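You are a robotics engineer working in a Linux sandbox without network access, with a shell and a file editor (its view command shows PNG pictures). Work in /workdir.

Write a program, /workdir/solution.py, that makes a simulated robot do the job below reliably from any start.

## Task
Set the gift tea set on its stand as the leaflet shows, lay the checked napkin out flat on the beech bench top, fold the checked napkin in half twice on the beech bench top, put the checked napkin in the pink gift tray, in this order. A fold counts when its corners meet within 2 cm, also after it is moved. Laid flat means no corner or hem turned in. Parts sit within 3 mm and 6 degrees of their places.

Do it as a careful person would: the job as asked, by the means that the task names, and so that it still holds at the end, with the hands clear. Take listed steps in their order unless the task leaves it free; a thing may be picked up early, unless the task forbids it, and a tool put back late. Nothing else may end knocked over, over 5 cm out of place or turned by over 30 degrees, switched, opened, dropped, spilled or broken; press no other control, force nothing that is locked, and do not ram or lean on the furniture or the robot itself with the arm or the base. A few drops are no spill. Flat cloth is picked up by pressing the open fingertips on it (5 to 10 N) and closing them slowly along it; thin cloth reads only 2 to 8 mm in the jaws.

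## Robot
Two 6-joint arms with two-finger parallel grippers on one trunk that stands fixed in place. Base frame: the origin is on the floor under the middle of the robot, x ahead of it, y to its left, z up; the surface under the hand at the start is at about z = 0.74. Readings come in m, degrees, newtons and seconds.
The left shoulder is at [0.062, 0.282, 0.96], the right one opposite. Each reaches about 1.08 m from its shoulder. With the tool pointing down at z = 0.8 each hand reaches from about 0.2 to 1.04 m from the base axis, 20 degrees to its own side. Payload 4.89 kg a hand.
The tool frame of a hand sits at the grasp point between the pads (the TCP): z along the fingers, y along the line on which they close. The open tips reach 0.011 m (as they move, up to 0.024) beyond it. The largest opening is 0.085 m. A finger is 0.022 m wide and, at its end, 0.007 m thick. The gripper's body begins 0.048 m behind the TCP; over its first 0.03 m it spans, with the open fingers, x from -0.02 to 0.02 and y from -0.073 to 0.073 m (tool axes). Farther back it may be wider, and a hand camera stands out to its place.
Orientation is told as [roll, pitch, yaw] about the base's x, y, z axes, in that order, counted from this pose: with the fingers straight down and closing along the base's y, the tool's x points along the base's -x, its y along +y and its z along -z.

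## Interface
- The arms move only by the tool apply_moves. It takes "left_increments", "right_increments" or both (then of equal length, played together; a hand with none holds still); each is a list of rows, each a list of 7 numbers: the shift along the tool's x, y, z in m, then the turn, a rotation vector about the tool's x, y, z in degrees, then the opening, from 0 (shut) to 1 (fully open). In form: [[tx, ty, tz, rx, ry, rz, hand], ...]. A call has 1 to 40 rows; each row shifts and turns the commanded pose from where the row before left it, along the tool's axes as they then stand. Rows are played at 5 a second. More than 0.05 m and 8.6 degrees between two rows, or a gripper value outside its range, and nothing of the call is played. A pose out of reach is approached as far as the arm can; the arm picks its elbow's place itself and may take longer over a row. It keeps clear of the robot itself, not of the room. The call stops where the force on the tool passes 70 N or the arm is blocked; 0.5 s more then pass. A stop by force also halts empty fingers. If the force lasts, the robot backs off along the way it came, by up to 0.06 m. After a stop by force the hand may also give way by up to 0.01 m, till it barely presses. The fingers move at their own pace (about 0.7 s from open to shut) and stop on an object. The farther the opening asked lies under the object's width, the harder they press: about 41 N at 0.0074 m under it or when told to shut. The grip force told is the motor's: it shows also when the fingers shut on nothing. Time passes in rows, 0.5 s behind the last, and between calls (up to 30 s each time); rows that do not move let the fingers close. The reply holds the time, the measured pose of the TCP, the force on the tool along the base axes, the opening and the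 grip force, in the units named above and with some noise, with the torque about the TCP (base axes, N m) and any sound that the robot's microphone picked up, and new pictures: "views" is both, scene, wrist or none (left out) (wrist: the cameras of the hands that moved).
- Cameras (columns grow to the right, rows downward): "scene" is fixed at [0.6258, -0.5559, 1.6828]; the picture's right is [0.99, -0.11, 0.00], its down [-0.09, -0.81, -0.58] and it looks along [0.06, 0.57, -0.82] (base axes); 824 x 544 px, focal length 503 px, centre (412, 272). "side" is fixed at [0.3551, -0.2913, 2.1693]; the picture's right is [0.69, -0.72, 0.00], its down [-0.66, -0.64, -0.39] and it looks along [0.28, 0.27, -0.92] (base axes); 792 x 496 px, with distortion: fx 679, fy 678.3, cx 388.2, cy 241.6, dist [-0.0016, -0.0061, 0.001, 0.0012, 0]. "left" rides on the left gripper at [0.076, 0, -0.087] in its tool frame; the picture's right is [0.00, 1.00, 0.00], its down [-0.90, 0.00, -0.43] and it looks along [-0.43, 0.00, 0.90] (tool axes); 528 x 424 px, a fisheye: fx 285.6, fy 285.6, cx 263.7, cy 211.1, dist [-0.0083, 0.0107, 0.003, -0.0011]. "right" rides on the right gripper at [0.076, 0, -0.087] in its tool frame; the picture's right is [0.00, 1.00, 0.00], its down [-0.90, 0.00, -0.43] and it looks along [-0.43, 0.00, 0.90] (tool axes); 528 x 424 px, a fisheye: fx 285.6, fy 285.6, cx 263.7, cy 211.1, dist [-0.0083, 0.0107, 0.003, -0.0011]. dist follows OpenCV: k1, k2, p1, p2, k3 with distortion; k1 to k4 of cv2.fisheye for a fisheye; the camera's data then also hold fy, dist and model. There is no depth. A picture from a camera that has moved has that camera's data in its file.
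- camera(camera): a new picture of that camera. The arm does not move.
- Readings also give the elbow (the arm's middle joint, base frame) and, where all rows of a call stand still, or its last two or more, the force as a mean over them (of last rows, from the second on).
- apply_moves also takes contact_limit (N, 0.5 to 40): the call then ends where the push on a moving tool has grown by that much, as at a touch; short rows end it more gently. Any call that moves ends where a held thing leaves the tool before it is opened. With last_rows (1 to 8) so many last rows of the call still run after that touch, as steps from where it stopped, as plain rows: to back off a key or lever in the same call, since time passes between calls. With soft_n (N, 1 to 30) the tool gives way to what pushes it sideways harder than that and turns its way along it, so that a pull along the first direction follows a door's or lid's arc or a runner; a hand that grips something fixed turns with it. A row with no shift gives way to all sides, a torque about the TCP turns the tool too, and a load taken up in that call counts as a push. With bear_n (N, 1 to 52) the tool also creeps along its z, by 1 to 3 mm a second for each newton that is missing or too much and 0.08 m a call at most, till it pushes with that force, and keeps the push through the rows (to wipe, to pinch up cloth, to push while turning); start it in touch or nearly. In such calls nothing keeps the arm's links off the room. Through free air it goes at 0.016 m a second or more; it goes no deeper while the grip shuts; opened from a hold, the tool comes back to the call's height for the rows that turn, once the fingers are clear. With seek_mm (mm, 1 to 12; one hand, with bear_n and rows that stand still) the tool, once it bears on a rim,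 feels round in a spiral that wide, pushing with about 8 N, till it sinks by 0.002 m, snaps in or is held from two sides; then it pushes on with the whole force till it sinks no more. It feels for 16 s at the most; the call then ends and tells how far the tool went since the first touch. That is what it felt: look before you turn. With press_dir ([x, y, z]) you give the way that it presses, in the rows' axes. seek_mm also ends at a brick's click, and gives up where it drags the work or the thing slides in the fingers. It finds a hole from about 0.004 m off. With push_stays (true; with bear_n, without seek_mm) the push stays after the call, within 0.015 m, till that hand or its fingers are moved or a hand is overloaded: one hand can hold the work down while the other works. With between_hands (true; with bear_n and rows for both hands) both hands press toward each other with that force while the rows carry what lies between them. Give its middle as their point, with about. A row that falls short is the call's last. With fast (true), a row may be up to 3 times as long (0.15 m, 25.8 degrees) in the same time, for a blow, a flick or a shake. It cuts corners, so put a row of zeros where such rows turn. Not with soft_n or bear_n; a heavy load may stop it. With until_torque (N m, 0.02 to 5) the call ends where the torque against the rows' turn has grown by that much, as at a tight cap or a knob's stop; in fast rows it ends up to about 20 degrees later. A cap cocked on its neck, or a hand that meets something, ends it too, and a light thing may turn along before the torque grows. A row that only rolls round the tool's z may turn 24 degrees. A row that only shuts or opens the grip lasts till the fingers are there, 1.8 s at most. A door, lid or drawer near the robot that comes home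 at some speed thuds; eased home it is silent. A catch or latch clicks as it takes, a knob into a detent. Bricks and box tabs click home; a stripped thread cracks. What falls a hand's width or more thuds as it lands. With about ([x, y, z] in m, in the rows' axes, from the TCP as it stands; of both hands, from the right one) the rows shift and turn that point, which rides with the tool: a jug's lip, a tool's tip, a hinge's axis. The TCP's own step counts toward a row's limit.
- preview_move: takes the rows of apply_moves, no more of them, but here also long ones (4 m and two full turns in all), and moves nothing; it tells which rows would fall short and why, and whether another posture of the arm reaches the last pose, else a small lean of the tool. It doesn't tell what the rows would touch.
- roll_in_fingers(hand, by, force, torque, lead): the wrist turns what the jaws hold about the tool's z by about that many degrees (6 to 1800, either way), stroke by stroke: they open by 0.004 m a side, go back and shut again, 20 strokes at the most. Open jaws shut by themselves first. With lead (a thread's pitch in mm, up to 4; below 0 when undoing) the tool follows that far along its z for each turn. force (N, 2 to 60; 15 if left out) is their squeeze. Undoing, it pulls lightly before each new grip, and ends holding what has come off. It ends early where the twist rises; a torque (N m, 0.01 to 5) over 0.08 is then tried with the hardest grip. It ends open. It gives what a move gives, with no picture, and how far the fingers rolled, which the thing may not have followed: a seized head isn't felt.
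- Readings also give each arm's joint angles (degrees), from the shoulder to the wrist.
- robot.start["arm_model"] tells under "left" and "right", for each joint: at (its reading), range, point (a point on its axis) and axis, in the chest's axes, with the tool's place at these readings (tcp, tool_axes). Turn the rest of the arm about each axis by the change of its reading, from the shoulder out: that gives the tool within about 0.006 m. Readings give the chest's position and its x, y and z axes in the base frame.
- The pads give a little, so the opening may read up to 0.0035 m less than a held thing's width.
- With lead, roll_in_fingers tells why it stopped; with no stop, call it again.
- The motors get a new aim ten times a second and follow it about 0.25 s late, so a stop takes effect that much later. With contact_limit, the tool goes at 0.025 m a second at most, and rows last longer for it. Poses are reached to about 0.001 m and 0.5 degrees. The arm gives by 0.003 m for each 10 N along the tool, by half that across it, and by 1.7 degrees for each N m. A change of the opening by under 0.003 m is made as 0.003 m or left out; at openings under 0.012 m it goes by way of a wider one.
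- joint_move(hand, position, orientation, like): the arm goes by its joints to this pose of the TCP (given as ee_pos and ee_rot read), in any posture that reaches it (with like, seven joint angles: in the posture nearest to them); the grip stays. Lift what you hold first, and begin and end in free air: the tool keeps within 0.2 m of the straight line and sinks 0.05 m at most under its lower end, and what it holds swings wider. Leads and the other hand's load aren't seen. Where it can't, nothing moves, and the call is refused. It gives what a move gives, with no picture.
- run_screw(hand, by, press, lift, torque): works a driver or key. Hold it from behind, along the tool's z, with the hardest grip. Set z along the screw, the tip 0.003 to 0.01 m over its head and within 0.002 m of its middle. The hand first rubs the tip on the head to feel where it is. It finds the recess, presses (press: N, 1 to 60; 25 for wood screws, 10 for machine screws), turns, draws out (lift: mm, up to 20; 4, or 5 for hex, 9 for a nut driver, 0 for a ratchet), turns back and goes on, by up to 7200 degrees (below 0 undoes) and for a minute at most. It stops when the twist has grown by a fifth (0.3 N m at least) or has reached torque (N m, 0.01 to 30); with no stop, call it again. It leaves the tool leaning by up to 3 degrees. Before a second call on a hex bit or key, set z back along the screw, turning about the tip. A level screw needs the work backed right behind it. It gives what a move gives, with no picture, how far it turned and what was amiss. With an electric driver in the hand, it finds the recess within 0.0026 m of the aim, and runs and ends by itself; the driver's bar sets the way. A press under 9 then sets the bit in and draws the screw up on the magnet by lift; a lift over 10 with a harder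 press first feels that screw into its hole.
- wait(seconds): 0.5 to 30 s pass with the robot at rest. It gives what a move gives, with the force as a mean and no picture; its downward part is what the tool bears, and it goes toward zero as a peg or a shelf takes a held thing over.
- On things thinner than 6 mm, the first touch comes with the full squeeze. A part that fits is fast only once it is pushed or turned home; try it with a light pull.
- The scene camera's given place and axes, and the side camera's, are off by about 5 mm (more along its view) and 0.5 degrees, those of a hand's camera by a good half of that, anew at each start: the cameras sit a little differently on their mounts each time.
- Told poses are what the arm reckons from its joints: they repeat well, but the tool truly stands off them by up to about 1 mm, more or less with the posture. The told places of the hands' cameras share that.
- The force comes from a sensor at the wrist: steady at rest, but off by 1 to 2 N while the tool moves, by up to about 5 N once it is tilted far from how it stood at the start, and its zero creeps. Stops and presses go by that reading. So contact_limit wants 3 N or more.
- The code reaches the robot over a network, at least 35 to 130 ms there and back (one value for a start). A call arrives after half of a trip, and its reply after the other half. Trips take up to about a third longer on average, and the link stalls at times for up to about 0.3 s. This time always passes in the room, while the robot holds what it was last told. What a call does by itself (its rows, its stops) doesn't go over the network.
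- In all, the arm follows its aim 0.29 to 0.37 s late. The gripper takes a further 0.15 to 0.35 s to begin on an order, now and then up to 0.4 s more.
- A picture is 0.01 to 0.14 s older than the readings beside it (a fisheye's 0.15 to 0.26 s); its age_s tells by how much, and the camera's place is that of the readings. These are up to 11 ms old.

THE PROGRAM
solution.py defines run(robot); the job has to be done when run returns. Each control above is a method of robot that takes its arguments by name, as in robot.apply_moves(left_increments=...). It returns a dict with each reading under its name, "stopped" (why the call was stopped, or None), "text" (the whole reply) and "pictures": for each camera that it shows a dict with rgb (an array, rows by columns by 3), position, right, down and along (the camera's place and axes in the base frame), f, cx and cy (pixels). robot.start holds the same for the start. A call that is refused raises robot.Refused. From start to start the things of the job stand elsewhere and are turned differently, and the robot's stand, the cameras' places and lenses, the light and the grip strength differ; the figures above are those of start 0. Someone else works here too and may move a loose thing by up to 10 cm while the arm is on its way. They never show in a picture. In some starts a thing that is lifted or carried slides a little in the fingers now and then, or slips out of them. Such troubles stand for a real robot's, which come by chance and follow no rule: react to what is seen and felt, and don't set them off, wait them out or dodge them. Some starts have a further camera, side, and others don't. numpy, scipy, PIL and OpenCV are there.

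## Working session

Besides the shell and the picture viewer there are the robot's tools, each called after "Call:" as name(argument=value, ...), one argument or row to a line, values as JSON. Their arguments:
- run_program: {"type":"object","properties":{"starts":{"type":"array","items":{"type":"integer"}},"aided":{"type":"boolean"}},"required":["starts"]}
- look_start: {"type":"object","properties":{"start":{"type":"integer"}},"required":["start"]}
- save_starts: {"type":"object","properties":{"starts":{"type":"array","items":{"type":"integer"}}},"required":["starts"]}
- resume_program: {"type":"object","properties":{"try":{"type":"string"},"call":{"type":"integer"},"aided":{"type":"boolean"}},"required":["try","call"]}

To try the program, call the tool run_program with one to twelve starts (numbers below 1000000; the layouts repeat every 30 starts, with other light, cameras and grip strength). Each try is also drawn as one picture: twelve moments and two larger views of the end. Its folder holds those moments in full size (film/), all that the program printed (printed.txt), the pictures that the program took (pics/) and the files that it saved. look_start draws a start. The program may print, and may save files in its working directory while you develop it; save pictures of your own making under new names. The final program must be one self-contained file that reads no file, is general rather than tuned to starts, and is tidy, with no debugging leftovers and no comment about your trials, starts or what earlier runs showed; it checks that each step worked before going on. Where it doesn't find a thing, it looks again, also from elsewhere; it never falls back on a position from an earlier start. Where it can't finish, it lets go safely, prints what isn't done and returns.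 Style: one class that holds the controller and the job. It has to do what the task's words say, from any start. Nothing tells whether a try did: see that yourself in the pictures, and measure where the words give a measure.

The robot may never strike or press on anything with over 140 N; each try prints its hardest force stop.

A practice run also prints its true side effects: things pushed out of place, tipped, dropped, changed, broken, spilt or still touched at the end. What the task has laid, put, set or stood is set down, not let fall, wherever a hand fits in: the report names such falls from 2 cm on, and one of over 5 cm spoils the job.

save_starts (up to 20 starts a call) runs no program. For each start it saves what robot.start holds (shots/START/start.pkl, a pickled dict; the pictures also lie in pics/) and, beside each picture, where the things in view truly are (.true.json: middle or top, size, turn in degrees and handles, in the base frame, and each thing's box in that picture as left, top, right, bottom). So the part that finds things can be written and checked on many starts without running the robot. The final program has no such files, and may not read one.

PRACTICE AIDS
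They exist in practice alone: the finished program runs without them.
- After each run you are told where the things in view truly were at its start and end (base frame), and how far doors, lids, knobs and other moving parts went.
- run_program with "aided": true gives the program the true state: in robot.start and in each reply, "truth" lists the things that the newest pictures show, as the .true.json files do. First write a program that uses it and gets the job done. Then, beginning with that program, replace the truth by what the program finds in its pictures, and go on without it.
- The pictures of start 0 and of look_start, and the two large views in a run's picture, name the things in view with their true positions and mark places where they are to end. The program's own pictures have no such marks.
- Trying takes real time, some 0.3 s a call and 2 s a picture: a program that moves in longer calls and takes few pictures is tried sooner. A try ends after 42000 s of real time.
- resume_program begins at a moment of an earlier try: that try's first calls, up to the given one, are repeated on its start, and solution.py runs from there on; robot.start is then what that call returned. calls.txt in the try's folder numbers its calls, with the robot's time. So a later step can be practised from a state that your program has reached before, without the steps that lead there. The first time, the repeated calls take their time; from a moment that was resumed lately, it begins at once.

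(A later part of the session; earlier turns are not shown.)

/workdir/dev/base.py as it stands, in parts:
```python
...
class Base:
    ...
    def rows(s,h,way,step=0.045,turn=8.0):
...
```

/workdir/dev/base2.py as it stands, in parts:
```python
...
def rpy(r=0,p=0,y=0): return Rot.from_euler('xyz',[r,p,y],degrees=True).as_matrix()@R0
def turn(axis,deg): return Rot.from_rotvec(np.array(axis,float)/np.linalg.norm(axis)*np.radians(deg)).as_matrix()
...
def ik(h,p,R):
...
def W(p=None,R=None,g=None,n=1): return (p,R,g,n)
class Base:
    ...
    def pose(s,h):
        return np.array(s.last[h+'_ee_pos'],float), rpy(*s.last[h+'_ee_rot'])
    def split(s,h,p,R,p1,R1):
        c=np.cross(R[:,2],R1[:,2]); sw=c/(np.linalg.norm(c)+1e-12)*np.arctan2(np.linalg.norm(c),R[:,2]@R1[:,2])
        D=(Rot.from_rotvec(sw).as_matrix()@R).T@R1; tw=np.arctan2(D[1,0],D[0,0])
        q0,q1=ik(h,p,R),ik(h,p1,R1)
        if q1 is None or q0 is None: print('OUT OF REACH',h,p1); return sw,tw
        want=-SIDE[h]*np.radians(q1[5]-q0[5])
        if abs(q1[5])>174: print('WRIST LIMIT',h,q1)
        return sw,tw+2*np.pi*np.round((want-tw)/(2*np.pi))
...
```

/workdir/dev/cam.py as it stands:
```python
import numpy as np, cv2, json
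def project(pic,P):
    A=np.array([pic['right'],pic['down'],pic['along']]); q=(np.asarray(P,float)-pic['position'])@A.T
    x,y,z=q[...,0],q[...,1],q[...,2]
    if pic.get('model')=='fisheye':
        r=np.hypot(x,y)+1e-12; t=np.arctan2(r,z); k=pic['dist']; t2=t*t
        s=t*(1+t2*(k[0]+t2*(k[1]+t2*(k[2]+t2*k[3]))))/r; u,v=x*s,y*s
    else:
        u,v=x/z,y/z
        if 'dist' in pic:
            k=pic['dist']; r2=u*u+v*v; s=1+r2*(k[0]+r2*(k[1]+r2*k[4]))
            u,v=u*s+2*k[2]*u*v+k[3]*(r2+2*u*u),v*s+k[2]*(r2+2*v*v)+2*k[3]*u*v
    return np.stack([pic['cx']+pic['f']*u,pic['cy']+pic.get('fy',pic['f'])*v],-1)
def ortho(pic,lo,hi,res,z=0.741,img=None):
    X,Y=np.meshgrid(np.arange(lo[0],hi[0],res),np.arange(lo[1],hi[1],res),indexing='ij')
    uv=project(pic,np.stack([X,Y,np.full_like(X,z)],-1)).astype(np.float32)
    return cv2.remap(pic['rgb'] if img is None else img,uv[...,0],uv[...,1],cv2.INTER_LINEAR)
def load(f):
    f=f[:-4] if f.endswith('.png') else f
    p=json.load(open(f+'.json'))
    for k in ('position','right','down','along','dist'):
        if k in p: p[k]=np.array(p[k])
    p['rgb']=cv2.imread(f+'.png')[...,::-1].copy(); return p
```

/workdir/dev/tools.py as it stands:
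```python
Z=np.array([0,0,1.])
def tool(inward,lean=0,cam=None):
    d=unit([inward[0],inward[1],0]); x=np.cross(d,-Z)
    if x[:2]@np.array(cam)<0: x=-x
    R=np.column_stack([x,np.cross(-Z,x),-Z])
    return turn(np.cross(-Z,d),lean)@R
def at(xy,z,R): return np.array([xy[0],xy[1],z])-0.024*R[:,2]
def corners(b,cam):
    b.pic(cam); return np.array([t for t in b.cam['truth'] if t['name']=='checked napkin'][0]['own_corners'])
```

```bash
cd /workdir; cat > dev/e11.py <<'E'
def run(robot):
    b=Base(robot); h='left'; rng=np.random.default_rng(0); out=[]
    p0,R0_=b.pose(h)
    def prev(p,R):
        sw,tw=b.split(h,p0,R0_,p,R); n=4; rows=[]; Rk=R0_
        for i in range(1,n+1):
            Rn=Rot.from_rotvec(sw*i/n).as_matrix()@R0_@Rot.from_rotvec([0,0,tw*i/n]).as_matrix()
            rows.append([float(x) for x in [*(Rk.T@((p-p0)/n)),*Rot.from_matrix(Rk.T@Rn).as_rotvec(degrees=True),1]]); Rk=Rn
        return robot.preview_move(left_increments=rows)
    R=tool([1,-1],35,(1,1))
    for p in ([0.41,0.2,0.774],[0.377,0.23,0.774]):
        r=prev(np.array(p),R); print(ik(h,np.array(p),R).round(0),{k:v for k,v in r.items() if k!='truth'})
    t=time.time()
    for i in range(700):
        a=rng.uniform(0,2*np.pi); R=turn([np.cos(a),np.sin(a),0],rng.uniform(0,60))@rpy(0,0,rng.uniform(-180,180))
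        p=np.array([rng.uniform(0.22,0.6),rng.uniform(-0.3,0.55),rng.uniform(0.76,1.1)])
        try: q=ik(h,p,R)
        except Exception: continue
        if q is None or not np.isfinite(q).all() or abs(q[5])>170: continue
        try: r=prev(p,R); out.append((p,R,q,r['text']))
        except robot.Refused as e: out.append((p,R,q,'REF'+str(e)))
    print(time.time()-t); pickle.dump(out,open('prev.pkl','wb'))
E
cat dev/base2.py dev/cam.py dev/tools.py dev/e11.py > solution.py
```

```text
(no output)
```

Call:
run_program(
  starts=[14],
  aided=true,
)

```text
start 14: the program ran to its end; ended at 33 s after 635 calls; force stops 0; side effects: none; picture: runs/020_start14/film.png
truly, at the start (base frame, m): tea set stand middle [0.451, 0.361, 0.747], turned -94.0 degrees; gift teapot middle [0.616, 0.373, 0.777], turned -64.0 degrees; coiled teapot lid middle [0.652, 0.293, 0.759], turned -90.0 degrees; gift teacup middle [0.558, 0.474, 0.756], turned 46.0 degrees; gift teacup middle [0.672, 0.244, 0.764], turned 33.0 degrees; gift teacup middle [0.538, 0.298, 0.758], turned -44.0 degrees; gift teacup middle [0.638, 0.474, 0.756], turned 50.0 degrees; checked napkin middle [0.566, 0.039, 0.757], its own corners [[0.507, 0.049, 0.741], [0.598, 0.01, 0.743], [0.658, 0.002, 0.741], [0.49, 0.145, 0.741]], 32% lying open; beech bench top top [0.73, 0.245, 0.74], turned -90.0 degrees; tray top [0.541, -0.222, 0.744], turned -89.0 degrees; pink gift tray middle [0.541, -0.222, 0.751], turned -89.0 degrees; board of tea things middle [0.62, 0.345, 0.746], turned -90.0 degrees
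truly, at the end (base frame, m): tea set stand middle [0.451, 0.361, 0.747], turned -94.0 degrees; gift teapot middle [0.616, 0.373, 0.777], turned -64.0 degrees; coiled teapot lid middle [0.652, 0.293, 0.759], turned -90.0 degrees; gift teacup middle [0.558, 0.474, 0.756], turned 46.0 degrees; gift teacup middle [0.672, 0.244, 0.764], turned 33.0 degrees; gift teacup middle [0.538, 0.298, 0.758], turned -44.0 degrees; gift teacup middle [0.638, 0.474, 0.756], turned 50.0 degrees; checked napkin middle [0.566, 0.039, 0.757], its own corners [[0.507, 0.049, 0.741], [0.598, 0.01, 0.743], [0.658, 0.002, 0.741], [0.49, 0.145, 0.741]], 32% lying open; beech bench top top [0.73, 0.245, 0.74], turned -90.0 degrees; tray top [0.541, -0.222, 0.744], turned -89.0 degrees; pink gift tray middle [0.541, -0.222, 0.751], turned -89.0 degrees; board of tea things middle [0.62, 0.345, 0.746], turned -90.0 degrees
[  -3.   34.  158.  217.   65. -132.] {'stopped': None, 'text': 'every row is in reach', 'every row is in reach': '', 'pictures': {}}
[ -12.   38.  166.  225.   61. -141.] {'stopped': None, 'text': "left hand would fall short: row 4 (row 4: the arm would meet the robot's body; short by 0.065 m and 23.0 degrees; another posture of the arm reaches the last pose)", 'left hand would fall short': "row 4 (row 4: the arm would meet the robot's body; short by 0.065 m and 23.0 degrees; another posture of the arm reaches the last pose)", 'pictures': {}}
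solution.py:13: RuntimeWarning: invalid value encountered in arcsin
  pan=np.arctan2(w[1],w[0])+side*np.arcsin(0.134/r)
59.36721634864807
```

```bash
cd /workdir; python3 - <<'E'
import pickle,re,numpy as np,collections
D=pickle.load(open('runs/020_start14/prev.pkl','rb'))
print(collections.Counter(re.sub(r'[\d.]+','#',d[3].split('(')[-1].split(';')[0]) for d in D))
Q=np.array([d[2] for d in D]); ok=np.array([d[3].startswith('every') for d in D])
for lo in range(100,180,5):
    m=(Q[:,2]>=lo)&(Q[:,2]<lo+5); print(lo,m.sum(),(~ok[m]).sum())
for d in D:
    if not d[3].startswith('every') and d[2][2]<156: print(d[0].round(2),d[2].round(0),d[1][:,2].round(2),re.sub(r'.*\(','',d[3])[:70])
E
```

```text
Counter({'every row is in reach': 541, 'row #: the arm would meet the other arm': 59, "row #: the arm would meet the robot's body": 33})
100 46 1
105 34 0
110 34 0
115 39 0
120 39 0
125 35 1
130 40 1
135 31 0
140 36 0
145 21 1
150 16 1
155 17 5
160 11 11
165 4 4
170 7 7
175 1 1
[ 0.52 -0.1   0.78] [ 35.  43.  86. 125.  82.  16.] [-0.13 -0.08 -0.99] row 4: the arm would meet the other arm; short by 0.015 m and 1.0 degr
[ 0.47 -0.07  1.  ] [  44.   31.   70.   84.  105. -106.] [-0.02  0.37 -0.93] row 4: the arm would meet the other arm; short by 0.042 m and 13.0 deg
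[ 0.44 -0.29  1.02] [  52.   42.   51.   98.   87. -135.] [ 0.01 -0.09 -1.  ] row 4: the arm would meet the other arm; short by 0.159 m and 41.0 deg
[ 0.5  -0.23  0.89] [  44.   60.   32.   70.   83. -115.] [-0.35  0.17 -0.92] row 3: the arm would meet the other arm; short by 0.01 m and 2.0 degre
[ 0.23 -0.16  1.06] [64. 20. 77. 89. 99. 69.] [ 0.07  0.19 -0.98] row 4: the arm would meet the other arm; short by 0.029 m and 1.0 degr
[ 0.45 -0.14  0.8 ] [ 39.  56.  57.  76.  78. 139.] [-0.59  0.2  -0.79] row 4: the arm would meet the other arm; short by 0.131 m and 24.0 deg
[ 0.37 -0.05  0.85] [ 48.  45.  70.  70. 103. 169.] [-0.3   0.66 -0.69] row 4: the arm would meet the other arm; short by 0.073 m and 17.0 deg
[ 0.41 -0.13  1.03] [45. 29. 68. 85. 88. 20.] [-0.17  0.12 -0.98] row 4: the arm would meet the other arm; short by 0.042 m and 2.0 degr
[ 0.38 -0.18  0.99] [ 48.  62.  17.  35.  83. 106.] [-0.55  0.44 -0.71] row 3: the arm would meet the other arm; short by 0.021 m and 3.0 degr
[ 0.22 -0.05  0.9 ] [ 76.  26. 105. 103. 138. -64.] [ 0.64  0.48 -0.6 ] row 4: the arm would meet the other arm; short by 0.01 m and 3.0 degre
[0.31 0.32 0.92] [ -66.  -56.  154.   64.   55. -138.] [ 0.34 -0.66 -0.67] row 4: the arm would meet the robot's body; short by 0.031 m and 7.0 d
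[ 0.37 -0.15  1.02] [ 49.  46.  41.  50.  88. -34.] [-0.42  0.43 -0.8 ] row 4: the arm would meet the other arm; short by 0.136 m and 20.0 deg
[ 0.36 -0.12  0.9 ] [ 51.  46.  60.  67.  96. 131.] [-0.32  0.55 -0.77] row 4: the arm would meet the other arm; short by 0.104 m and 16.0 deg
[ 0.43 -0.14  1.02] [  41.   58.   21.   34.   79. -139.] [-0.66  0.31 -0.69] row 4: the arm would meet the other arm; short by 0.105 m and 33.0 deg
[ 0.44 -0.22  0.81] [  40.   48.   74.  109.   64. -104.] [-0.44 -0.21 -0.87] row 4: the arm would meet the other arm; short by 0.101 m and 21.0 deg
[0.26 0.44 1.09] [-49. -52. 126.  75.  90. -11.] [ 0.01  0.01 -1.  ] row 4: the arm would meet the robot's body; short by 0.005 m and 1.0 d
[ 0.59 -0.01  1.04] [ 41.  31.  72.  97. 132. -62.] [ 0.37  0.56 -0.74] row 4: the arm would meet the other arm; short by 0.036 m and 10.0 deg
[ 0.45 -0.21  0.96] [ 48.  36.  69. 105.  90.  90.] [ 0.01  0.   -1.  ] row 4: the arm would meet the other arm; short by 0.088 m and 5.0 degr
[ 0.59 -0.23  0.81] [ 41.  57.  54. 113.  89. -52.] [ 0.01 -0.03 -1.  ] row 4: the arm would meet the other arm; short by 0.176 m and 24.0 deg
[ 0.56 -0.02  0.99] [ 38.  38.  63.  79. 113.  -3.] [-0.01  0.52 -0.86] row 4: the arm would meet the other arm; short by 0.042 m and 6.0 degr
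[ 0.6  -0.09  0.77] [  33.   47.   79.  126.   90. -135.] [-0.  0. -1.] row 4: the arm would meet the other arm; short by 0.035 m and 10.0 deg
[ 0.51 -0.18  1.06] [ 47.  43.  42.  75. 103. 106.] [ 0.05  0.27 -0.96] row 4: the arm would meet the other arm; short by 0.108 m and 11.0 deg
[ 0.26 -0.15  0.9 ] [ 72.  34.  87. 102. 129. -47.] [ 0.52  0.43 -0.73] row 4: the arm would meet the other arm; short by 0.038 m and 8.0 degr
[ 0.56 -0.23  1.09] [ 50.  50.  29.  81. 116.  -8.] [ 0.35  0.26 -0.9 ] row 4: the arm would meet the other arm; short by 0.151 m and 15.0 deg
[ 0.41 -0.09  0.87] [44. 38. 77. 90. 93.  7.] [-0.27  0.33 -0.91] row 4: the arm would meet the other arm; short by 0.045 m and 4.0 degr
[ 0.48 -0.06  1.05] [ 43.  52.  29.  38. 106. -30.] [-0.28  0.65 -0.71] row 4: the arm would meet the other arm; short by 0.109 m and 20.0 deg
[0.5  0.01 0.85] [  36.   42.   74.   84.  104. -139.] [-0.28  0.5  -0.82] row 4: the arm would meet the other arm; short by 0.048 m and 19.0 deg
[0.22 0.48 1.05] [-100.  -66.  131.   56.   82. -146.] [ 0.17 -0.12 -0.98] row 4: the arm would meet the robot's body; short by 0.057 m and 8.0 d
[ 0.49 -0.21  1.1 ] [ 45.  37.  48.  85.  88. -57.] [-0.01 -0.03 -1.  ] row 4: the arm would meet the other arm; short by 0.092 m and 15.0 deg
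[ 0.59 -0.19  1.05] [ 39.  49.  32.  78.  89. 156.] [-0.05  0.01 -1.  ] row 4: the arm would meet the other arm; short by 0.097 m and 19.0 deg
[0.23 0.52 0.95] [-102.  -74.  148.   73.   77. -161.] [ 0.23  0.05 -0.97] row 4: the arm would meet the robot's body; short by 0.066 m and 11.0 
[ 0.27 -0.26  1.05] [ 68.  37.  55.  81. 108.  93.] [ 0.22  0.27 -0.94] row 4: the arm would meet the other arm; short by 0.063 m and 3.0 degr
[ 0.42 -0.29  1.05] [ 65.  47.  45.  90. 132. -20.] [ 0.6   0.32 -0.74] row 4: the arm would meet the other arm; short by 0.044 m and 6.0 degr
[ 0.5  -0.13  1.05] [36. 44. 38. 59. 79. 53.] [-0.44  0.07 -0.9 ] row 4: the arm would meet the other arm; short by 0.049 m and 3.0 degr
[ 0.38 -0.24  1.09] [ 64.  39.  49.  82. 124. -67.] [ 0.47  0.33 -0.82] row 4: the arm would meet the other arm; short by 0.043 m and 9.0 degr
[ 0.38 -0.15  1.06] [ 37.  35.  59.  58.  57. -49.] [-0.71 -0.14 -0.68] row 4: the arm would meet the other arm; short by 0.011 m and 2.0 degr
[ 0.55 -0.01  0.88] [ 44.  44.  74.  91. 132. 127.] [ 0.23  0.71 -0.66] row 4: the arm would meet the other arm; short by 0.065 m and 12.0 deg
[ 0.23 -0.18  1.04] [ 70.  34.  60.  69. 109. 126.] [ 0.17  0.48 -0.86] row 4: the arm would meet the other arm; short by 0.084 m and 8.0 degr
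[ 0.59 -0.24  0.88] [ 45.  55.  48. 106. 101. -19.] [ 0.16  0.11 -0.98] row 3: the arm would meet the other arm; short by 0.009 m and 1.0 degr
[ 0.55 -0.23  0.9 ] [ 43.  49.  55. 104.  89.  43.] [-0.02 -0.01 -1.  ] row 4: the arm would meet the other arm; short by 0.124 m and 0.0 degr
[ 0.53 -0.18  1.07] [ 42.  32.  60. 101.  91. 149.] [ 0.11 -0.08 -0.99] row 4: the arm would meet the other arm; short by 0.054 m and 10.0 deg
[ 0.57 -0.24  0.96] [ 38.  48.  49.  99.  74. 108.] [-0.16 -0.23 -0.96] row 4: the arm would meet the other arm; short by 0.102 m and 11.0 deg
[ 0.29 -0.23  1.08] [ 69.  42.  41.  63. 119. 146.] [ 0.34  0.47 -0.82] row 4: the arm would meet the other arm; short by 0.087 m and 10.0 deg
[ 0.53 -0.05  0.81] [ 32.  43.  77. 101.  87.  -1.] [-0.29  0.13 -0.95] row 4: the arm would meet the other arm; short by 0.021 m and 1.0 degr
[ 0.54 -0.23  1.07] [ 44.  47.  34.  81.  90. -13.] [-0. -0. -1.] row 4: the arm would meet the other arm; short by 0.125 m and 11.0 deg
[ 0.52 -0.14  1.07] [40. 32. 58. 88. 89. 63.] [-0.04  0.01 -1.  ] row 4: the arm would meet the other arm; short by 0.03 m and 1.0 degre
[ 0.59 -0.24  0.8 ] [ 40.  59.  51. 109.  81. -87.] [-0.11 -0.1  -0.99] row 4: the arm would meet the other arm; short by 0.176 m and 32.0 deg
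[ 0.49 -0.29  0.79] [ 44.  52.  71. 132.  72. -55.] [-0.11 -0.32 -0.94] row 4: the arm would meet the other arm; short by 0.089 m and 12.0 deg
[ 0.55 -0.2   0.9 ] [34. 58. 38. 71. 64. 71.] [-0.56 -0.14 -0.81] row 4: the arm would meet the other arm; short by 0.047 m and 4.0 degr
[0.54 0.05 0.99] [ 35.  40.  60.  61. 115.  -8.] [-0.21  0.67 -0.71] row 4: the arm would meet the other arm; short by 0.025 m and 5.0 degr
[ 0.39 -0.27  0.88] [ 57.  63.  27.  66.  97. 165.] [-0.14  0.42 -0.9 ] row 3: the arm would meet the other arm; short by 0.02 m and 3.0 degre
[ 0.49 -0.15  0.86] [  45.   39.   79.  117.   98. -117.] [ 0.07  0.11 -0.99] row 4: the arm would meet the other arm; short by 0.054 m and 14.0 deg
[ 0.49 -0.27  1.  ] [46. 54. 29. 75. 82. 26.] [-0.2   0.   -0.98] row 4: the arm would meet the other arm; short by 0.169 m and 5.0 degr
[ 0.59 -0.26  1.09] [42. 56. 16. 77. 86. 19.] [ 0.02 -0.11 -0.99] row 4: the arm would meet the other arm; short by 0.149 m and 6.0 degr
[ 0.45 -0.26  1.09] [ 49.  42.  40.  81.  86. -50.] [-0.06 -0.03 -1.  ] row 4: the arm would meet the other arm; short by 0.145 m and 21.0 deg
[ 0.56 -0.13  1.  ] [ 34.  40.  55.  85.  79. 120.] [-0.24 -0.06 -0.97] row 4: the arm would meet the other arm; short by 0.022 m and 3.0 degr
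[ 0.6  -0.01  0.77] [ 33.  64.  46.  72. 106. 146.] [-0.35  0.55 -0.76] row 4: the arm would meet the other arm; short by 0.04 m and 9.0 degre
[ 0.53 -0.26  0.79] [43. 62. 46. 99. 79. 50.] [-0.24 -0.03 -0.97] row 3: the arm would meet the other arm; short by 0.029 m and 1.0 degr
[ 0.42 -0.18  1.04] [48. 43. 42. 64. 89. 66.] [-0.25  0.25 -0.94] row 4: the arm would meet the other arm; short by 0.118 m and 5.0 degr
[ 0.5  -0.21  0.8 ] [ 43.  61.  44.  82.  85. 108.] [-0.34  0.2  -0.92] row 3: the arm would meet the other arm; short by 0.021 m and 2.0 degr
[ 0.24 -0.12  0.78] [ 69.  55.  69.  71. 117.   3.] [ 0.16  0.82 -0.55] row 4: the arm would meet the robot's body; short by 0.007 m and 1.0 d
[ 0.41 -0.25  1.06] [  59.   40.   49.   86.  111. -158.] [ 0.28  0.23 -0.93] row 4: the arm would meet the other arm; short by 0.035 m and 11.0 deg
[ 0.44 -0.11  1.08] [ 36.  45.  37.  42.  73. -22.] [-0.67  0.12 -0.74] row 4: the arm would meet the other arm; short by 0.037 m and 5.0 degr
[ 0.23 -0.24  0.88] [ 79.  44.  76. 102. 137. -78.] [ 0.67  0.34 -0.65] row 4: the arm would meet the other arm; short by 0.127 m and 29.0 deg
```

```bash
cd /workdir; mkdir -p src; cat > src/a_head.py <<'E'
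"""Sets the gift tea set on its stand, then lays out, folds and trays the checked napkin."""
import itertools

import cv2
import numpy as np
from scipy.optimize import least_squares
from scipy.spatial.transform import Rotation

UP = np.array([0.0, 0.0, 1.0])
SIDE = {"left": 1, "right": -1}
OTHER = {"left": "right", "right": "left"}

# The robot: lengths in m, openings as fractions of the widest one.
JAWS = 0.085
TIP = 0.024
CAMERA = np.array([0.076, 0.0, -0.087])
JOINT_LOW = np.array([-165, -42, 16, -60, 22, -170])
JOINT_HIGH = np.array([165, 105, 154, 265, 158, 170])
LINK_RADII = np.array([0.06, 0.06, 0.05, 0.05, 0.05, 0.045, 0.035, 0.035, 0.02])

BENCH = 0.74


def unit(v):
    v = np.asarray(v, float)
    return v / (np.linalg.norm(v) + 1e-12)


def level(v, z=0.0):
    """The point over or under v at the height z."""
    return np.array([v[0], v[1], z], float)


def heading(degrees):
    return np.array([np.cos(np.radians(degrees)), np.sin(np.radians(degrees)), 0.0])


def angle(a, b):
    return np.degrees(np.arccos(np.clip(unit(a) @ unit(b), -1, 1)))


def turn(axis, degrees):
    return Rotation.from_rotvec(unit(axis) * np.radians(degrees)).as_matrix()


def swing(a, b):
    """The shortest turn that takes the direction a to b, as a rotation vector."""
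    return unit(np.cross(a, b)) * np.radians(angle(a, b))


def tool(camera_side, toward=UP, lean=0.0):
    """Axes of a tool that points down, its body then leaned toward a level direction."""
    x = unit(level(camera_side))
    axes = np.column_stack([x, np.cross(-UP, x), -UP])
    return turn(np.cross(UP, toward), lean) @ axes if lean else axes


def project(picture, points):
    """Pixels at which a hand camera shows the points."""
    q = (points - picture["position"]) @ picture["axes"]
    r = np.hypot(q[..., 0], q[..., 1]) + 1e-12
    t = np.arctan2(r, q[..., 2])
    k, t2 = picture["dist"], t * t
    scale = t * (1 + t2 * (k[0] + t2 * (k[1] + t2 * (k[2] + t2 * k[3])))) / r
    return q[..., :2] * scale[..., None] * picture["focal"] + picture["centre"]


def arm(hand, p, axes):
    """Joint angles and link segments of the arm that holds its tool there; None out of reach."""
    side, z = SIDE[hand], axes[:, 2]
    base, wrist = np.array([0.06, 0.42 * side, 0.96]), p - 0.242 * z
    w = wrist - base
    radius = np.hypot(w[0], w[1])
    if radius < 0.15:
        return None
    pan = np.arctan2(w[1], w[0]) + side * np.arcsin(0.134 / radius)
    out = np.array([np.cos(pan), np.sin(pan), 0.0])
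    inward = side * np.array([out[1], -out[0], 0.0])
    bend = unit(np.cross(inward, z)) * side
    u, v = w @ out - 0.1 * bend @ out, w[2] - 0.1 * bend[2]
    cosine = (u * u + v * v - 0.425 ** 2 - 0.392 ** 2) / (2 * 0.425 * 0.392)
    if abs(cosine) > 0.99:
        return None
    elbow = np.arccos(cosine)
    shoulder = np.arctan2(u, v) - np.arctan2(0.392 * np.sin(elbow), 0.425 + 0.392 * cosine)
    joints = np.degrees([-side * pan, shoulder, elbow, shoulder + elbow + np.arctan2(bend[2], bend @ out),
                         np.arccos(z @ inward), side * np.arctan2(-axes[:, 1] @ bend, -axes[:, 0] @ bend)])
    joints[3] = (joints[3] + 76) % 360 - 76
    knee, cuff = base + 0.425 * (np.sin(shoulder) * out + np.cos(shoulder) * UP), base + u * out + v * UP
    links = [(base + 0.138 * inward, knee + 0.138 * inward), (knee + 0.16 * inward, knee), (knee, cuff),
             (cuff, cuff + 0.134 * inward), (wrist - 0.1 * bend, wrist), (wrist, p - 0.1 * z),
             (p + axes @ CAMERA, p + axes @ [-0.04, 0, -0.1]),
             (p + axes @ [0, -0.04, -0.05], p + axes @ [0, 0.04, -0.05]), (p - 0.05 * z, p)]
    return joints, np.array(links)


def link_points(links):
    steps = np.linspace(0, 1, 7)[None, :, None]
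    return (links[:, :1] + (links[:, 1:] - links[:, :1]) * steps).reshape(-1, 3), np.repeat(LINK_RADII, 7)


def arm_gap(links, others):
    (a, ra), (b, rb) = link_points(links), link_points(others)
    return (np.linalg.norm(a[:, None] - b, axis=-1) - ra[:, None] - rb).min()
E
python3 - <<'E'
import pickle,re,numpy as np
exec(open('src/a_head.py').read())
D=pickle.load(open('runs/020_start14/prev.pkl','rb')); S=pickle.load(open('shots/14/start.pkl','rb'))
qr,Lr=arm('right',np.array(S['right_ee_pos']),tool([-1,0,0])); print(qr.round(1),S['right_joint angles'],Lr[2,0],S['right_elbow'])
rows=[]
for p,R,q,t in D:
    a=arm('left',p,R)
    if a is None: continue
    if np.abs(a[0]-q).max()>0.1: print('diff',a[0],q)
    if 'body' in t: 
        if (a[0]>JOINT_LOW).all() and (a[0]<JOINT_HIGH).all(): print('body',p,q)
        continue
    (A,ra),(B,rb)=link_points(a[1]),link_points(Lr); G=np.linalg.norm(A[:,None]-B,axis=-1)-ra[:,None]-rb; i,j=np.unravel_index(G.argmin(),G.shape)
    m=re.search(r'short by ([\d.]+)',t); rows.append((G.min(),i//7,j//7,float(m.group(1)) if m else 0))
rows.sort()
print(' '.join(f'{g*1000:.0f}:{i}{j}:{"X%d"%(s*1000) if s else "ok"}' for g,i,j,s in rows if -0.03<g<0.05 or (g>0 and s) or (g<0 and not s)))
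E
```

```text
[ 11.2  12.9  94.9 107.7  90.   11.2] [11.2, 12.9, 0.0, 94.8, 107.7, 90.0, 11.1] [ 0.15301853 -0.40152875  1.37428416] [0.152, -0.3951, 1.3741]
body [ 0.24144174 -0.11517338  0.77742804] [ 68.68948412  54.73125189  68.75512371  71.34266501 116.64872516
   2.59861749]
-69:56:ok -64:65:ok -47:77:ok -46:66:ok -45:75:ok -40:77:ok -29:42:X43 -28:45:X25 -28:43:X88 -27:43:X159 -24:67:ok -24:67:ok -23:46:X65 -23:44:X11 -22:47:X21 -22:47:X40 -20:75:ok -19:47:X35 -19:47:X101 -19:56:ok -17:76:ok -15:26:X20 -12:78:ok -9:65:ok -9:67:ok -8:76:ok -6:47:X15 -5:46:ok -4:44:ok -3:47:ok -2:46:ok -2:47:ok -1:47:ok -1:36:X104 -1:66:ok -1:42:ok -1:46:X89 -0:47:ok 1:76:ok 3:47:ok 7:63:ok 7:42:X44 7:40:X10 7:43:ok 8:26:ok 8:26:ok 8:40:X29 9:46:ok 9:40:ok 10:36:X73 12:46:ok 12:43:ok 13:46:ok 14:47:ok 14:86:ok 14:40:ok 15:40:ok 15:46:ok 17:46:ok 18:48:ok 20:40:ok 20:67:ok 22:60:ok 23:42:ok 23:57:ok 23:40:ok 24:77:ok 25:63:ok 25:40:ok 26:40:ok 26:77:ok 27:40:ok 27:76:ok 28:46:ok 29:68:ok 30:45:ok 32:40:ok 32:67:ok 32:36:ok 34:46:ok 35:67:ok 35:43:ok 35:40:ok 35:36:ok 36:43:ok 37:46:ok 37:66:ok 39:66:ok 39:47:ok 39:46:ok 39:46:ok 42:40:ok 42:46:ok 42:76:ok 43:60:ok 43:41:ok 44:47:ok 46:63:ok 47:23:ok 47:47:ok 48:48:ok 49:46:ok 49:60:ok 50:47:ok
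```

```bash
cd /workdir; cat >> src/a_head.py <<'E'


def reach(hand, p, axes):
    """Like arm, but None also where a joint is near its end."""
    found = arm(hand, p, axes)
    return found if found and (found[0] > JOINT_LOW).all() and (found[0] < JOINT_HIGH).all() else None


def tip_reach(opening):
    return np.interp(opening, [0, 0.15, 0.3, 0.45, 0.6, 0.8, 1], [23.9, 24.4, 23.7, 22.8, 20.7, 16.7, 10.9]) / 1000


def gripper_sections(opening):
    """Cross-sections of one finger and its links: inner y, outer y, half width in x, z (tool axes)."""
    a, z = opening * JAWS / 2, tip_reach(opening)
    return np.array([[a, a + 0.008, 0.011, z], [a, a + 0.009, 0.011, z - 0.02], [a, a + 0.014, 0.011, z - 0.037],
                     [a, a + 0.031, 0.0135, z - 0.045], [a * 0.7, a + 0.033, 0.0195, z - 0.056],
                     [0, 0.06 + 0.013 * opening, 0.02, -0.062], [0, 0.05, 0.038, -0.08], [0, 0.045, 0.045, -0.2]])


def gripper_points(opening, spacing=0.006):
    """Points on the gripper and on its camera, in tool axes."""
    sections, points = gripper_sections(opening), []
    for a, b in zip(sections, sections[1:]):
        for t in np.linspace(0, 1, min(5, 2 + int((a[3] - b[3]) / spacing)))[:-1]:
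            inner, outer, half, z = a + t * (b - a)
            points += [(x * half, s * y, z) for x in (-1, 0, 1) for y in np.linspace(inner, outer, 3) for s in (-1, 1)]
    box = CAMERA + np.array(list(itertools.product((-0.015, 0.02), (-0.022, 0, 0.022), (-0.03, 0.01))))
    return np.vstack([points, box])


def between(hand, start, goal, fractions):
    """Poses on the way from start to goal; the tool rolls the way its last joint can go."""
    (p, axes), (p1, axes1) = start, goal
    tilt, roll = turns(hand, start, goal)
    return [(p + f * (p1 - p), Rotation.from_rotvec(tilt * f).as_matrix() @ axes @ turn(UP, roll * f))
            for f in fractions]


def turns(hand, start, goal):
    tilt = swing(start[1][:, 2], goal[1][:, 2])
    rest = (Rotation.from_rotvec(tilt).as_matrix() @ start[1]).T @ goal[1]
    roll = np.degrees(np.arctan2(rest[1, 0], rest[0, 0]))
    a, b = arm(hand, *start), arm(hand, *goal)
    if a and b:
        roll += 360 * np.round((SIDE[hand] * (a[0][5] - b[0][5]) - roll) / 360)
    return tilt, roll


class Trouble(Exception):
    """A step could not be done as planned."""

E
cat > src/b_motion.py <<'E'

class TeaSetJob:
    """Controller of the two arms and the job that they do."""

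    def __init__(self, robot):
        self.robot = robot
        self.reading = robot.start
        self.opening = {hand: 1.0 for hand in SIDE}
        self.mount = {hand: (np.zeros(3), np.eye(3)) for hand in SIDE}
        self.wood = {}
        self.front = self.right_edge = self.stand = self.board = self.tray = self.tray_home = None

    # ------------------------------------------------------------------ motion

    def pose(self, hand):
        turned = Rotation.from_euler("xyz", self.reading[hand + "_ee_rot"], degrees=True).as_matrix()
        return np.array(self.reading[hand + "_ee_pos"], float), turned @ np.diag([-1.0, 1.0, -1.0])

    def width(self, hand):
        return self.reading[hand + "_opening"]

    def force(self, hand):
        return np.array(self.reading[hand + "_contact_force"], float)

    @staticmethod
    def to(p=None, axes=None, opening=None, rows=1):
        """A waypoint; what is left out stays as it is."""
        return p, axes, opening, rows

    def move(self, ways, step=0.04, degrees=8.0, **options):
        """Plays the hands' waypoints together. True if a touch ended the move early."""
        now = {hand: (self.pose(hand), self.opening[hand]) for hand in ways}
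        rows = {hand: [] for hand in ways}
        for waypoints in itertools.zip_longest(*ways.values(), fillvalue=self.to()):
            goals, count = {}, 1
            for hand, (p, axes, opening, least) in zip(ways, waypoints):
                start, was = now[hand]
                goal = (start[0] if p is None else p, start[1] if axes is None else axes)
                goals[hand] = (goal, was if opening is None else float(np.clip(opening, 0, 1)))
                tilt, roll = turns(hand, start, goal)
                count = max(count, least, int(np.ceil(np.linalg.norm(goal[0] - start[0]) / step)),
                            int(np.ceil(np.hypot(np.degrees(np.linalg.norm(tilt)), roll) / degrees)))
            for hand, (goal, opening) in goals.items():
                poses = between(hand, now[hand][0], goal, np.linspace(0, 1, count + 1))
                for (p, axes), (p1, axes1), g in zip(poses, poses[1:], np.linspace(now[hand][1], opening, count + 1)[1:]):
                    spin = Rotation.from_matrix(axes.T @ axes1).as_rotvec(degrees=True)
                    rows[hand].append([float(v) for v in (*((p1 - p) @ axes), *spin, g)])
            now = goals
        for first in range(0, len(rows[hand]), 40):
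            chunk = {hand + "_increments": rows[hand][first:first + 40] for hand in ways}
            self.reading = self.robot.apply_moves(**chunk, **options)
            for hand in ways:
                self.opening[hand] = chunk[hand + "_increments"][-1][6]
            if self.reading["stopped"]:
                if "contact_limit" in options:
                    return True
                raise Trouble("a move was stopped: " + self.reading["stopped"])
        for hand, ((p, axes), _) in now.items():
            if not options and np.linalg.norm(self.pose(hand)[0] - p) > 0.008:
                raise Trouble(f"the {hand} hand fell short of its place")
        return False

    def go(self, hand, *waypoints, **options):
        return self.move({hand: list(waypoints)}, **options)

    def free(self, poses, opening=1.0):
        """Whether the arms reach these poses, clear of each other, the bench and the leaflet."""
        arms = {hand: reach(hand, *poses[hand]) if hand in poses else arm(hand, *self.pose(hand)) for hand in SIDE}
        if any(arms[hand] is None for hand in poses):
            return False
        for hand in poses:
            points, radii = link_points(arms[hand][1])
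            points, radii = points[:-14], radii[:-14]
            if self.front is not None:
                if (points[:, 2] - radii < BENCH)[points[:, 0] + radii > self.front].any():
                    return False
                behind = (points[:, 0] - self.front - 0.51) * 0.81 - (points[:, 2] - BENCH) * 0.59 + radii
                if ((behind > 0) & (points[:, 1] + radii > self.right_edge + 0.38)).any():
                    return False
        return None in arms.values() or arm_gap(arms["left"][1], arms["right"][1]) > 0.014

    def passable(self, stations, opening=1.0):
        """Whether the way through these stations (each: hand -> pose) is free."""
        if not all(self.free(station) for station in stations[1:]):
            return False
        for a, b in zip(stations, stations[1:]):
            ways = {hand: between(hand, a[hand], b[hand], np.linspace(0, 1, 7)[1:-1]) for hand in b}
            if not all(self.free(dict(zip(ways, poses))) for poses in zip(*ways.values())):
                return False
        return True

    @staticmethod
    def aloft(pose, floor):
        """The pose, raised till all of the gripper is above the floor."""
        p, axes = pose
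        lowest = p[2] + min((gripper_points(opening, 1) @ axes[2]).min() for opening in (0, 1))
        return p + max(0.0, floor - lowest) * UP, axes

    def route(self, goals, floor=BENCH + 0.1):
        """Stations that take the hands to their goals over everything on the bench, or None."""
        start = {hand: self.pose(hand) for hand in goals}
        lifted, above = ({hand: self.aloft(poses[hand], floor) for hand in goals} for poses in (start, goals))
        rest = {hand: np.array([0.5, 0.3 * SIDE[hand], floor + 0.1]) for hand in goals}
        detours = [[], [{hand: (rest[hand], tool(lifted[hand][1][:, 0])) for hand in goals},
                        {hand: (rest[hand], tool(above[hand][1][:, 0])) for hand in goals}]]
        for detour in detours:
            if self.passable([lifted, *detour, above, goals]):
                return [lifted, *detour, above, goals]
        return None

    def travel(self, goals, opening=None, floor=BENCH + 0.1):
        stations = self.route(goals, floor)
        if stations is None and len(goals) == 1:
            self.park(OTHER[next(iter(goals))])
            stations = self.route(goals, floor)
        if stations is None:
            raise Trouble("no free way for the arm")
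        self.move({hand: [self.to(*station[hand], opening if i else None) for i, station in enumerate(stations)]
                   + [self.to(rows=2)] for hand in goals})

    def park(self, *hands):
        for hand in hands:
            place = np.array([0.45, 0.47 * SIDE[hand], 1.0])
            if np.linalg.norm(self.pose(hand)[0] - place) > 0.01:
                start = self.aloft(self.pose(hand), BENCH + 0.1)
                goals = [(place, tool(side)) for side in (start[1][:, 0], heading(180), heading(90 * SIDE[hand]))]
                goal = next((g for g in goals if self.passable([{hand: start}, {hand: g}])), goals[1])
                self.go(hand, self.to(*start), self.to(*goal))

    def effort(self, hand, pose):
        """How far the joints have to go to this pose, in degrees."""
        a, b = arm(hand, *self.pose(hand)), arm(hand, *pose)
        return np.abs(a[0] - b[0]).max() + 0.3 * abs(b[0][5]) if a and b else 360.0

    # ------------------------------------------------------------------ pictures

    def shoot(self, hand):
        return self.develop(hand, self.robot.camera(camera=hand)["pictures"][hand])

    def develop(self, hand, raw):
        """A hand camera's picture with its calibrated place and a mask of what the gripper leaves visible."""
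        p, axes = self.pose(hand)
        picture = {"rgb": raw["rgb"].astype(np.float32), "hand": hand, "tool": (p, axes), "dist": raw["dist"],
                   "focal": np.array([raw["f"], raw["fy"]]), "centre": np.array([raw["cx"], raw["cy"]]),
                   "told": (np.array(raw["position"]), np.column_stack([raw["right"], raw["down"], raw["along"]]))}
        picture = self.mounted(picture, *self.mount[hand])
        rows, columns = np.indices(raw["rgb"].shape[:2])
        seen = (np.hypot(columns - raw["cx"], rows - raw["cy"]) < 1.02 * raw["f"]).astype(np.uint8)
        sections = gripper_sections(np.clip(self.width(hand) / JAWS, 0, 1))[:-1]
        for a, b, side in ((a, b, side) for a, b in zip(sections, sections[1:]) for side in (-1, 1)):
            corners = [(x * (s[2] + 0.001), side * y, s[3] + 0.001) for s in (a, b) for x in (-1, 1)
                       for y in np.linspace(s[0] - 0.002, s[1] + 0.003, 4)]
            pixels = project(picture, p + np.array(corners) @ axes.T)
            cv2.fillConvexPoly(seen, cv2.convexHull(pixels.round().astype(np.int32)), 0)
        picture["seen"] = seen
        return picture

    @staticmethod
    def mounted(picture, shift, twist):
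        position, axes = picture["told"]
        return {**picture, "position": position + axes @ shift, "axes": axes @ twist}

    @staticmethod
    def viewpoint(target, distance, bearing, tilt):
        """Tool pose whose camera sees the target from that bearing, tilt degrees off the vertical."""
        side = heading(bearing)
        axes = tool(side, side, tilt - 15)
        return target - axes @ (CAMERA + distance * np.array([-0.259, 0, 0.966])), axes

    def look(self, hands, target, distance, bearings=range(0, 360, 45), tilts=(5, 15, 30)):
        """A picture of the target from the handiest of these viewpoints, or None."""
        for tilt in tilts:
            options = [(hand, self.viewpoint(target, distance, bearing, tilt)) for hand in hands for bearing in bearings]
            options = [(hand, pose) for hand, pose in options if reach(hand, *pose)]
            for hand, pose in sorted(options, key=lambda option: self.effort(*option)):
                if not self.route({hand: pose}):
                    self.park(OTHER[hand])
                if self.route({hand: pose}):
                    self.travel({hand: pose}, 1.0)
                    return self.shoot(hand)
        return None

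    @staticmethod
    def plan_view(pictures, low, high, cell, z=BENCH):
        """The plane at height z as seen from straight above: colours, what was seen, and the cells' places."""
        x, y = np.meshgrid(np.arange(low[0], high[0], cell), np.arange(low[1], high[1], cell), indexing="ij")
        places = np.stack([x, y, np.full_like(x, z)], -1)
        image, best = np.ones(places.shape, np.float32), np.zeros(x.shape)
        for picture in pictures:
            u, v = project(picture, places).astype(np.float32).transpose(2, 0, 1)
            rays = picture["position"] - places
            steep = rays[..., 2] / (rays ** 2).sum(-1) * cv2.remap(picture["seen"], u, v, cv2.INTER_NEAREST)
            better = steep > best
            image[better] = cv2.remap(picture["rgb"], u, v, cv2.INTER_LINEAR, borderMode=cv2.BORDER_REPLICATE)[better]
            best = np.maximum(best, steep)
        return image, best > 0, places
E
cat > dev/off.py <<'E'
import pickle,sys,glob,json
src=''.join(open(f).read() for f in sorted(glob.glob('/workdir/src/[a-y]_*.py')))
exec(compile(src,'all','exec'))
class Fake:
    def __init__(s,start): s.start=start
def job(i): return TeaSetJob(Fake(pickle.load(open(f'/workdir/shots/{i}/start.pkl','rb'))))
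def save(name,ims,cols):
    ims=[np.clip(i,0,255).astype(np.uint8) if i.ndim==3 else np.dstack([np.clip(i,0,255).astype(np.uint8)]*3) for i in ims]
    h=max(i.shape[0] for i in ims); w=max(i.shape[1] for i in ims); W=np.zeros((h*((len(ims)+cols-1)//cols),w*cols,3),np.uint8)
    for k,i in enumerate(ims): W[k//cols*h:k//cols*h+i.shape[0],k%cols*w:k%cols*w+i.shape[1]]=i
    cv2.imwrite('/workdir/v/'+name+'.png',W[...,::-1])
E
python3 - <<'E'
exec(open('dev/off.py').read())
ims=[]
for i in range(30):
    j=job(i); P=[j.develop(h,j.reading['pictures'][h]) for h in SIDE]
    im,seen,pl=j.plan_view(P,(0.15,-0.65),(0.95,0.7),0.005); ims.append(im[::-1,::-1])
save('a',ims,5)
E
```

```text
(no output)
```

View /workdir/v/a.png

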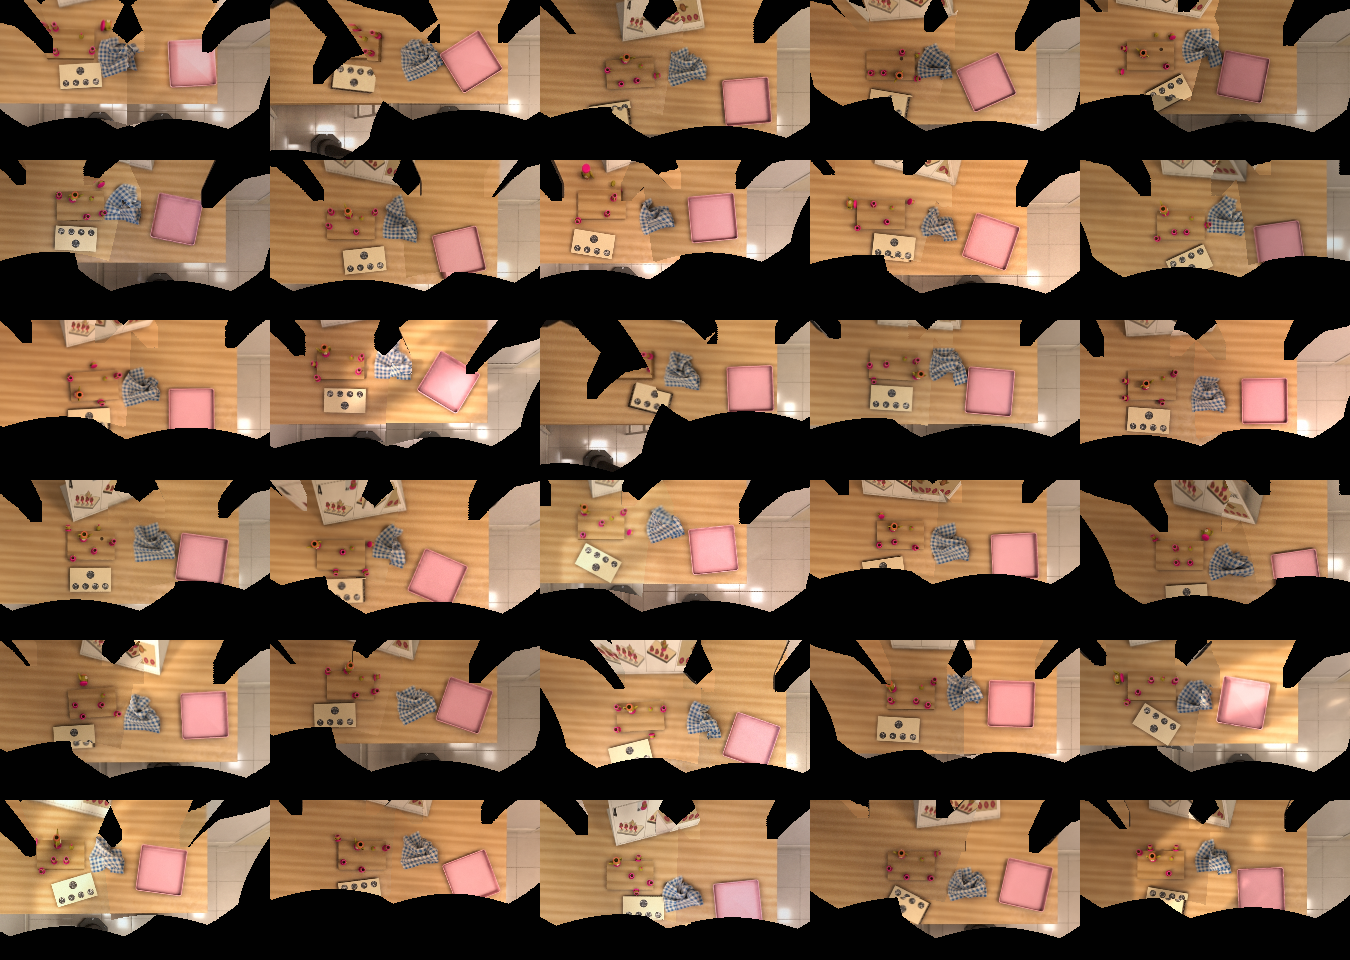

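```bash
cd /workdir; cat > dev/log.py <<'E'


import pickle, time, traceback
class Dev(TeaSetJob):
    def __init__(self, robot):
        super().__init__(robot); self.shots=[]; self.tag=''; self.truth={}; self.note(robot.start); self.lines=open('log.txt','w')
    def note(self,r):
        T={}
        for t in r.get('truth') or []: T.setdefault(t['name'],[]).append(t)
        for k,v in T.items():
            if k!='gift teacup' or len(v)>=len(self.truth.get(k,[])): self.truth[k]=v
        self.seen_truth=T
    def log(self,*a):
        with np.printoptions(precision=4,suppress=True): print(self.reading['time_s'],*a,file=self.lines,flush=True)
    def shoot(self,hand):
        r=self.robot.camera(camera=hand); self.note(r); raw=dict(r['pictures'][hand])
        self.shots.append(dict(hand=hand,raw={**raw,'rgb':cv2.imencode('.png',raw['rgb'])[1]},tag=self.tag,truth=self.seen_truth,mount=self.mount[hand],reading={k:v for k,v in self.reading.items() if k not in('pictures','truth','text','arm_model')}))
        import sys; f=sys._getframe(1); names=[]
        while f and len(names)<4: names.append(f.f_code.co_name); f=f.f_back
        self.shots[-1]['by']=names
        nap=self.seen_truth.get('checked napkin')
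        self.log('shot',len(self.shots)-1,hand,names[:3],(nap[0]['own_corners'],nap[0]['lies_open']) if nap and self.tag=='cloth' else '')
        return self.develop(hand,raw)
    def finish(self): pickle.dump(self.shots,open('shots.pkl','wb'))
def run(robot):
    j=Dev(robot)
    try: main(j)
    except Exception: print(traceback.format_exc()[-700:]); j.log(traceback.format_exc())
    j.finish()
E
cat > dev/m1.py <<'E'
def main(j):
    j.tag='survey'
    for x,tilt in ((0.43,0),(0.76,20)):
        j.travel({h:j.viewpoint(np.array([x,y,BENCH]),0.42,180,tilt) for h,y in (('left',0.33),('right',-0.22))},1.0)
        for h in SIDE: j.shoot(h)
        if x<0.5: pass
    T=dict(j.truth)
    b=T['beech bench top'][0]['top']; j.front=b[0]-0.39; j.right_edge=b[1]-0.625
    j.park('right')
    s=np.array(T['tea set stand'][0]['centre']); j.tag='stand'
    for bs,t in (((180,),(5,)),((90,270),(25,5)),((0,45,315),(25,5))): j.look(['left'],s,0.21,bs,t)
    for k,t in enumerate(T['gift teapot']+T['coiled teapot lid']+T['gift teacup']):
        j.tag='part%d'%k; c=np.array(t['centre'])
        for bs,tl in (((180,),(10,20,30)),((90,135),(35,)),((270,225),(35,))):
            if j.look(['left'],c,0.165,bs,tl) is None: print('no view',k,bs)
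E
cat > mk.sh <<'E'
cat src/[a-y]_*.py dev/log.py dev/$1.py > solution.py; python3 -m py_compile solution.py
E
sh mk.sh m1
```

```text
(no output)
```

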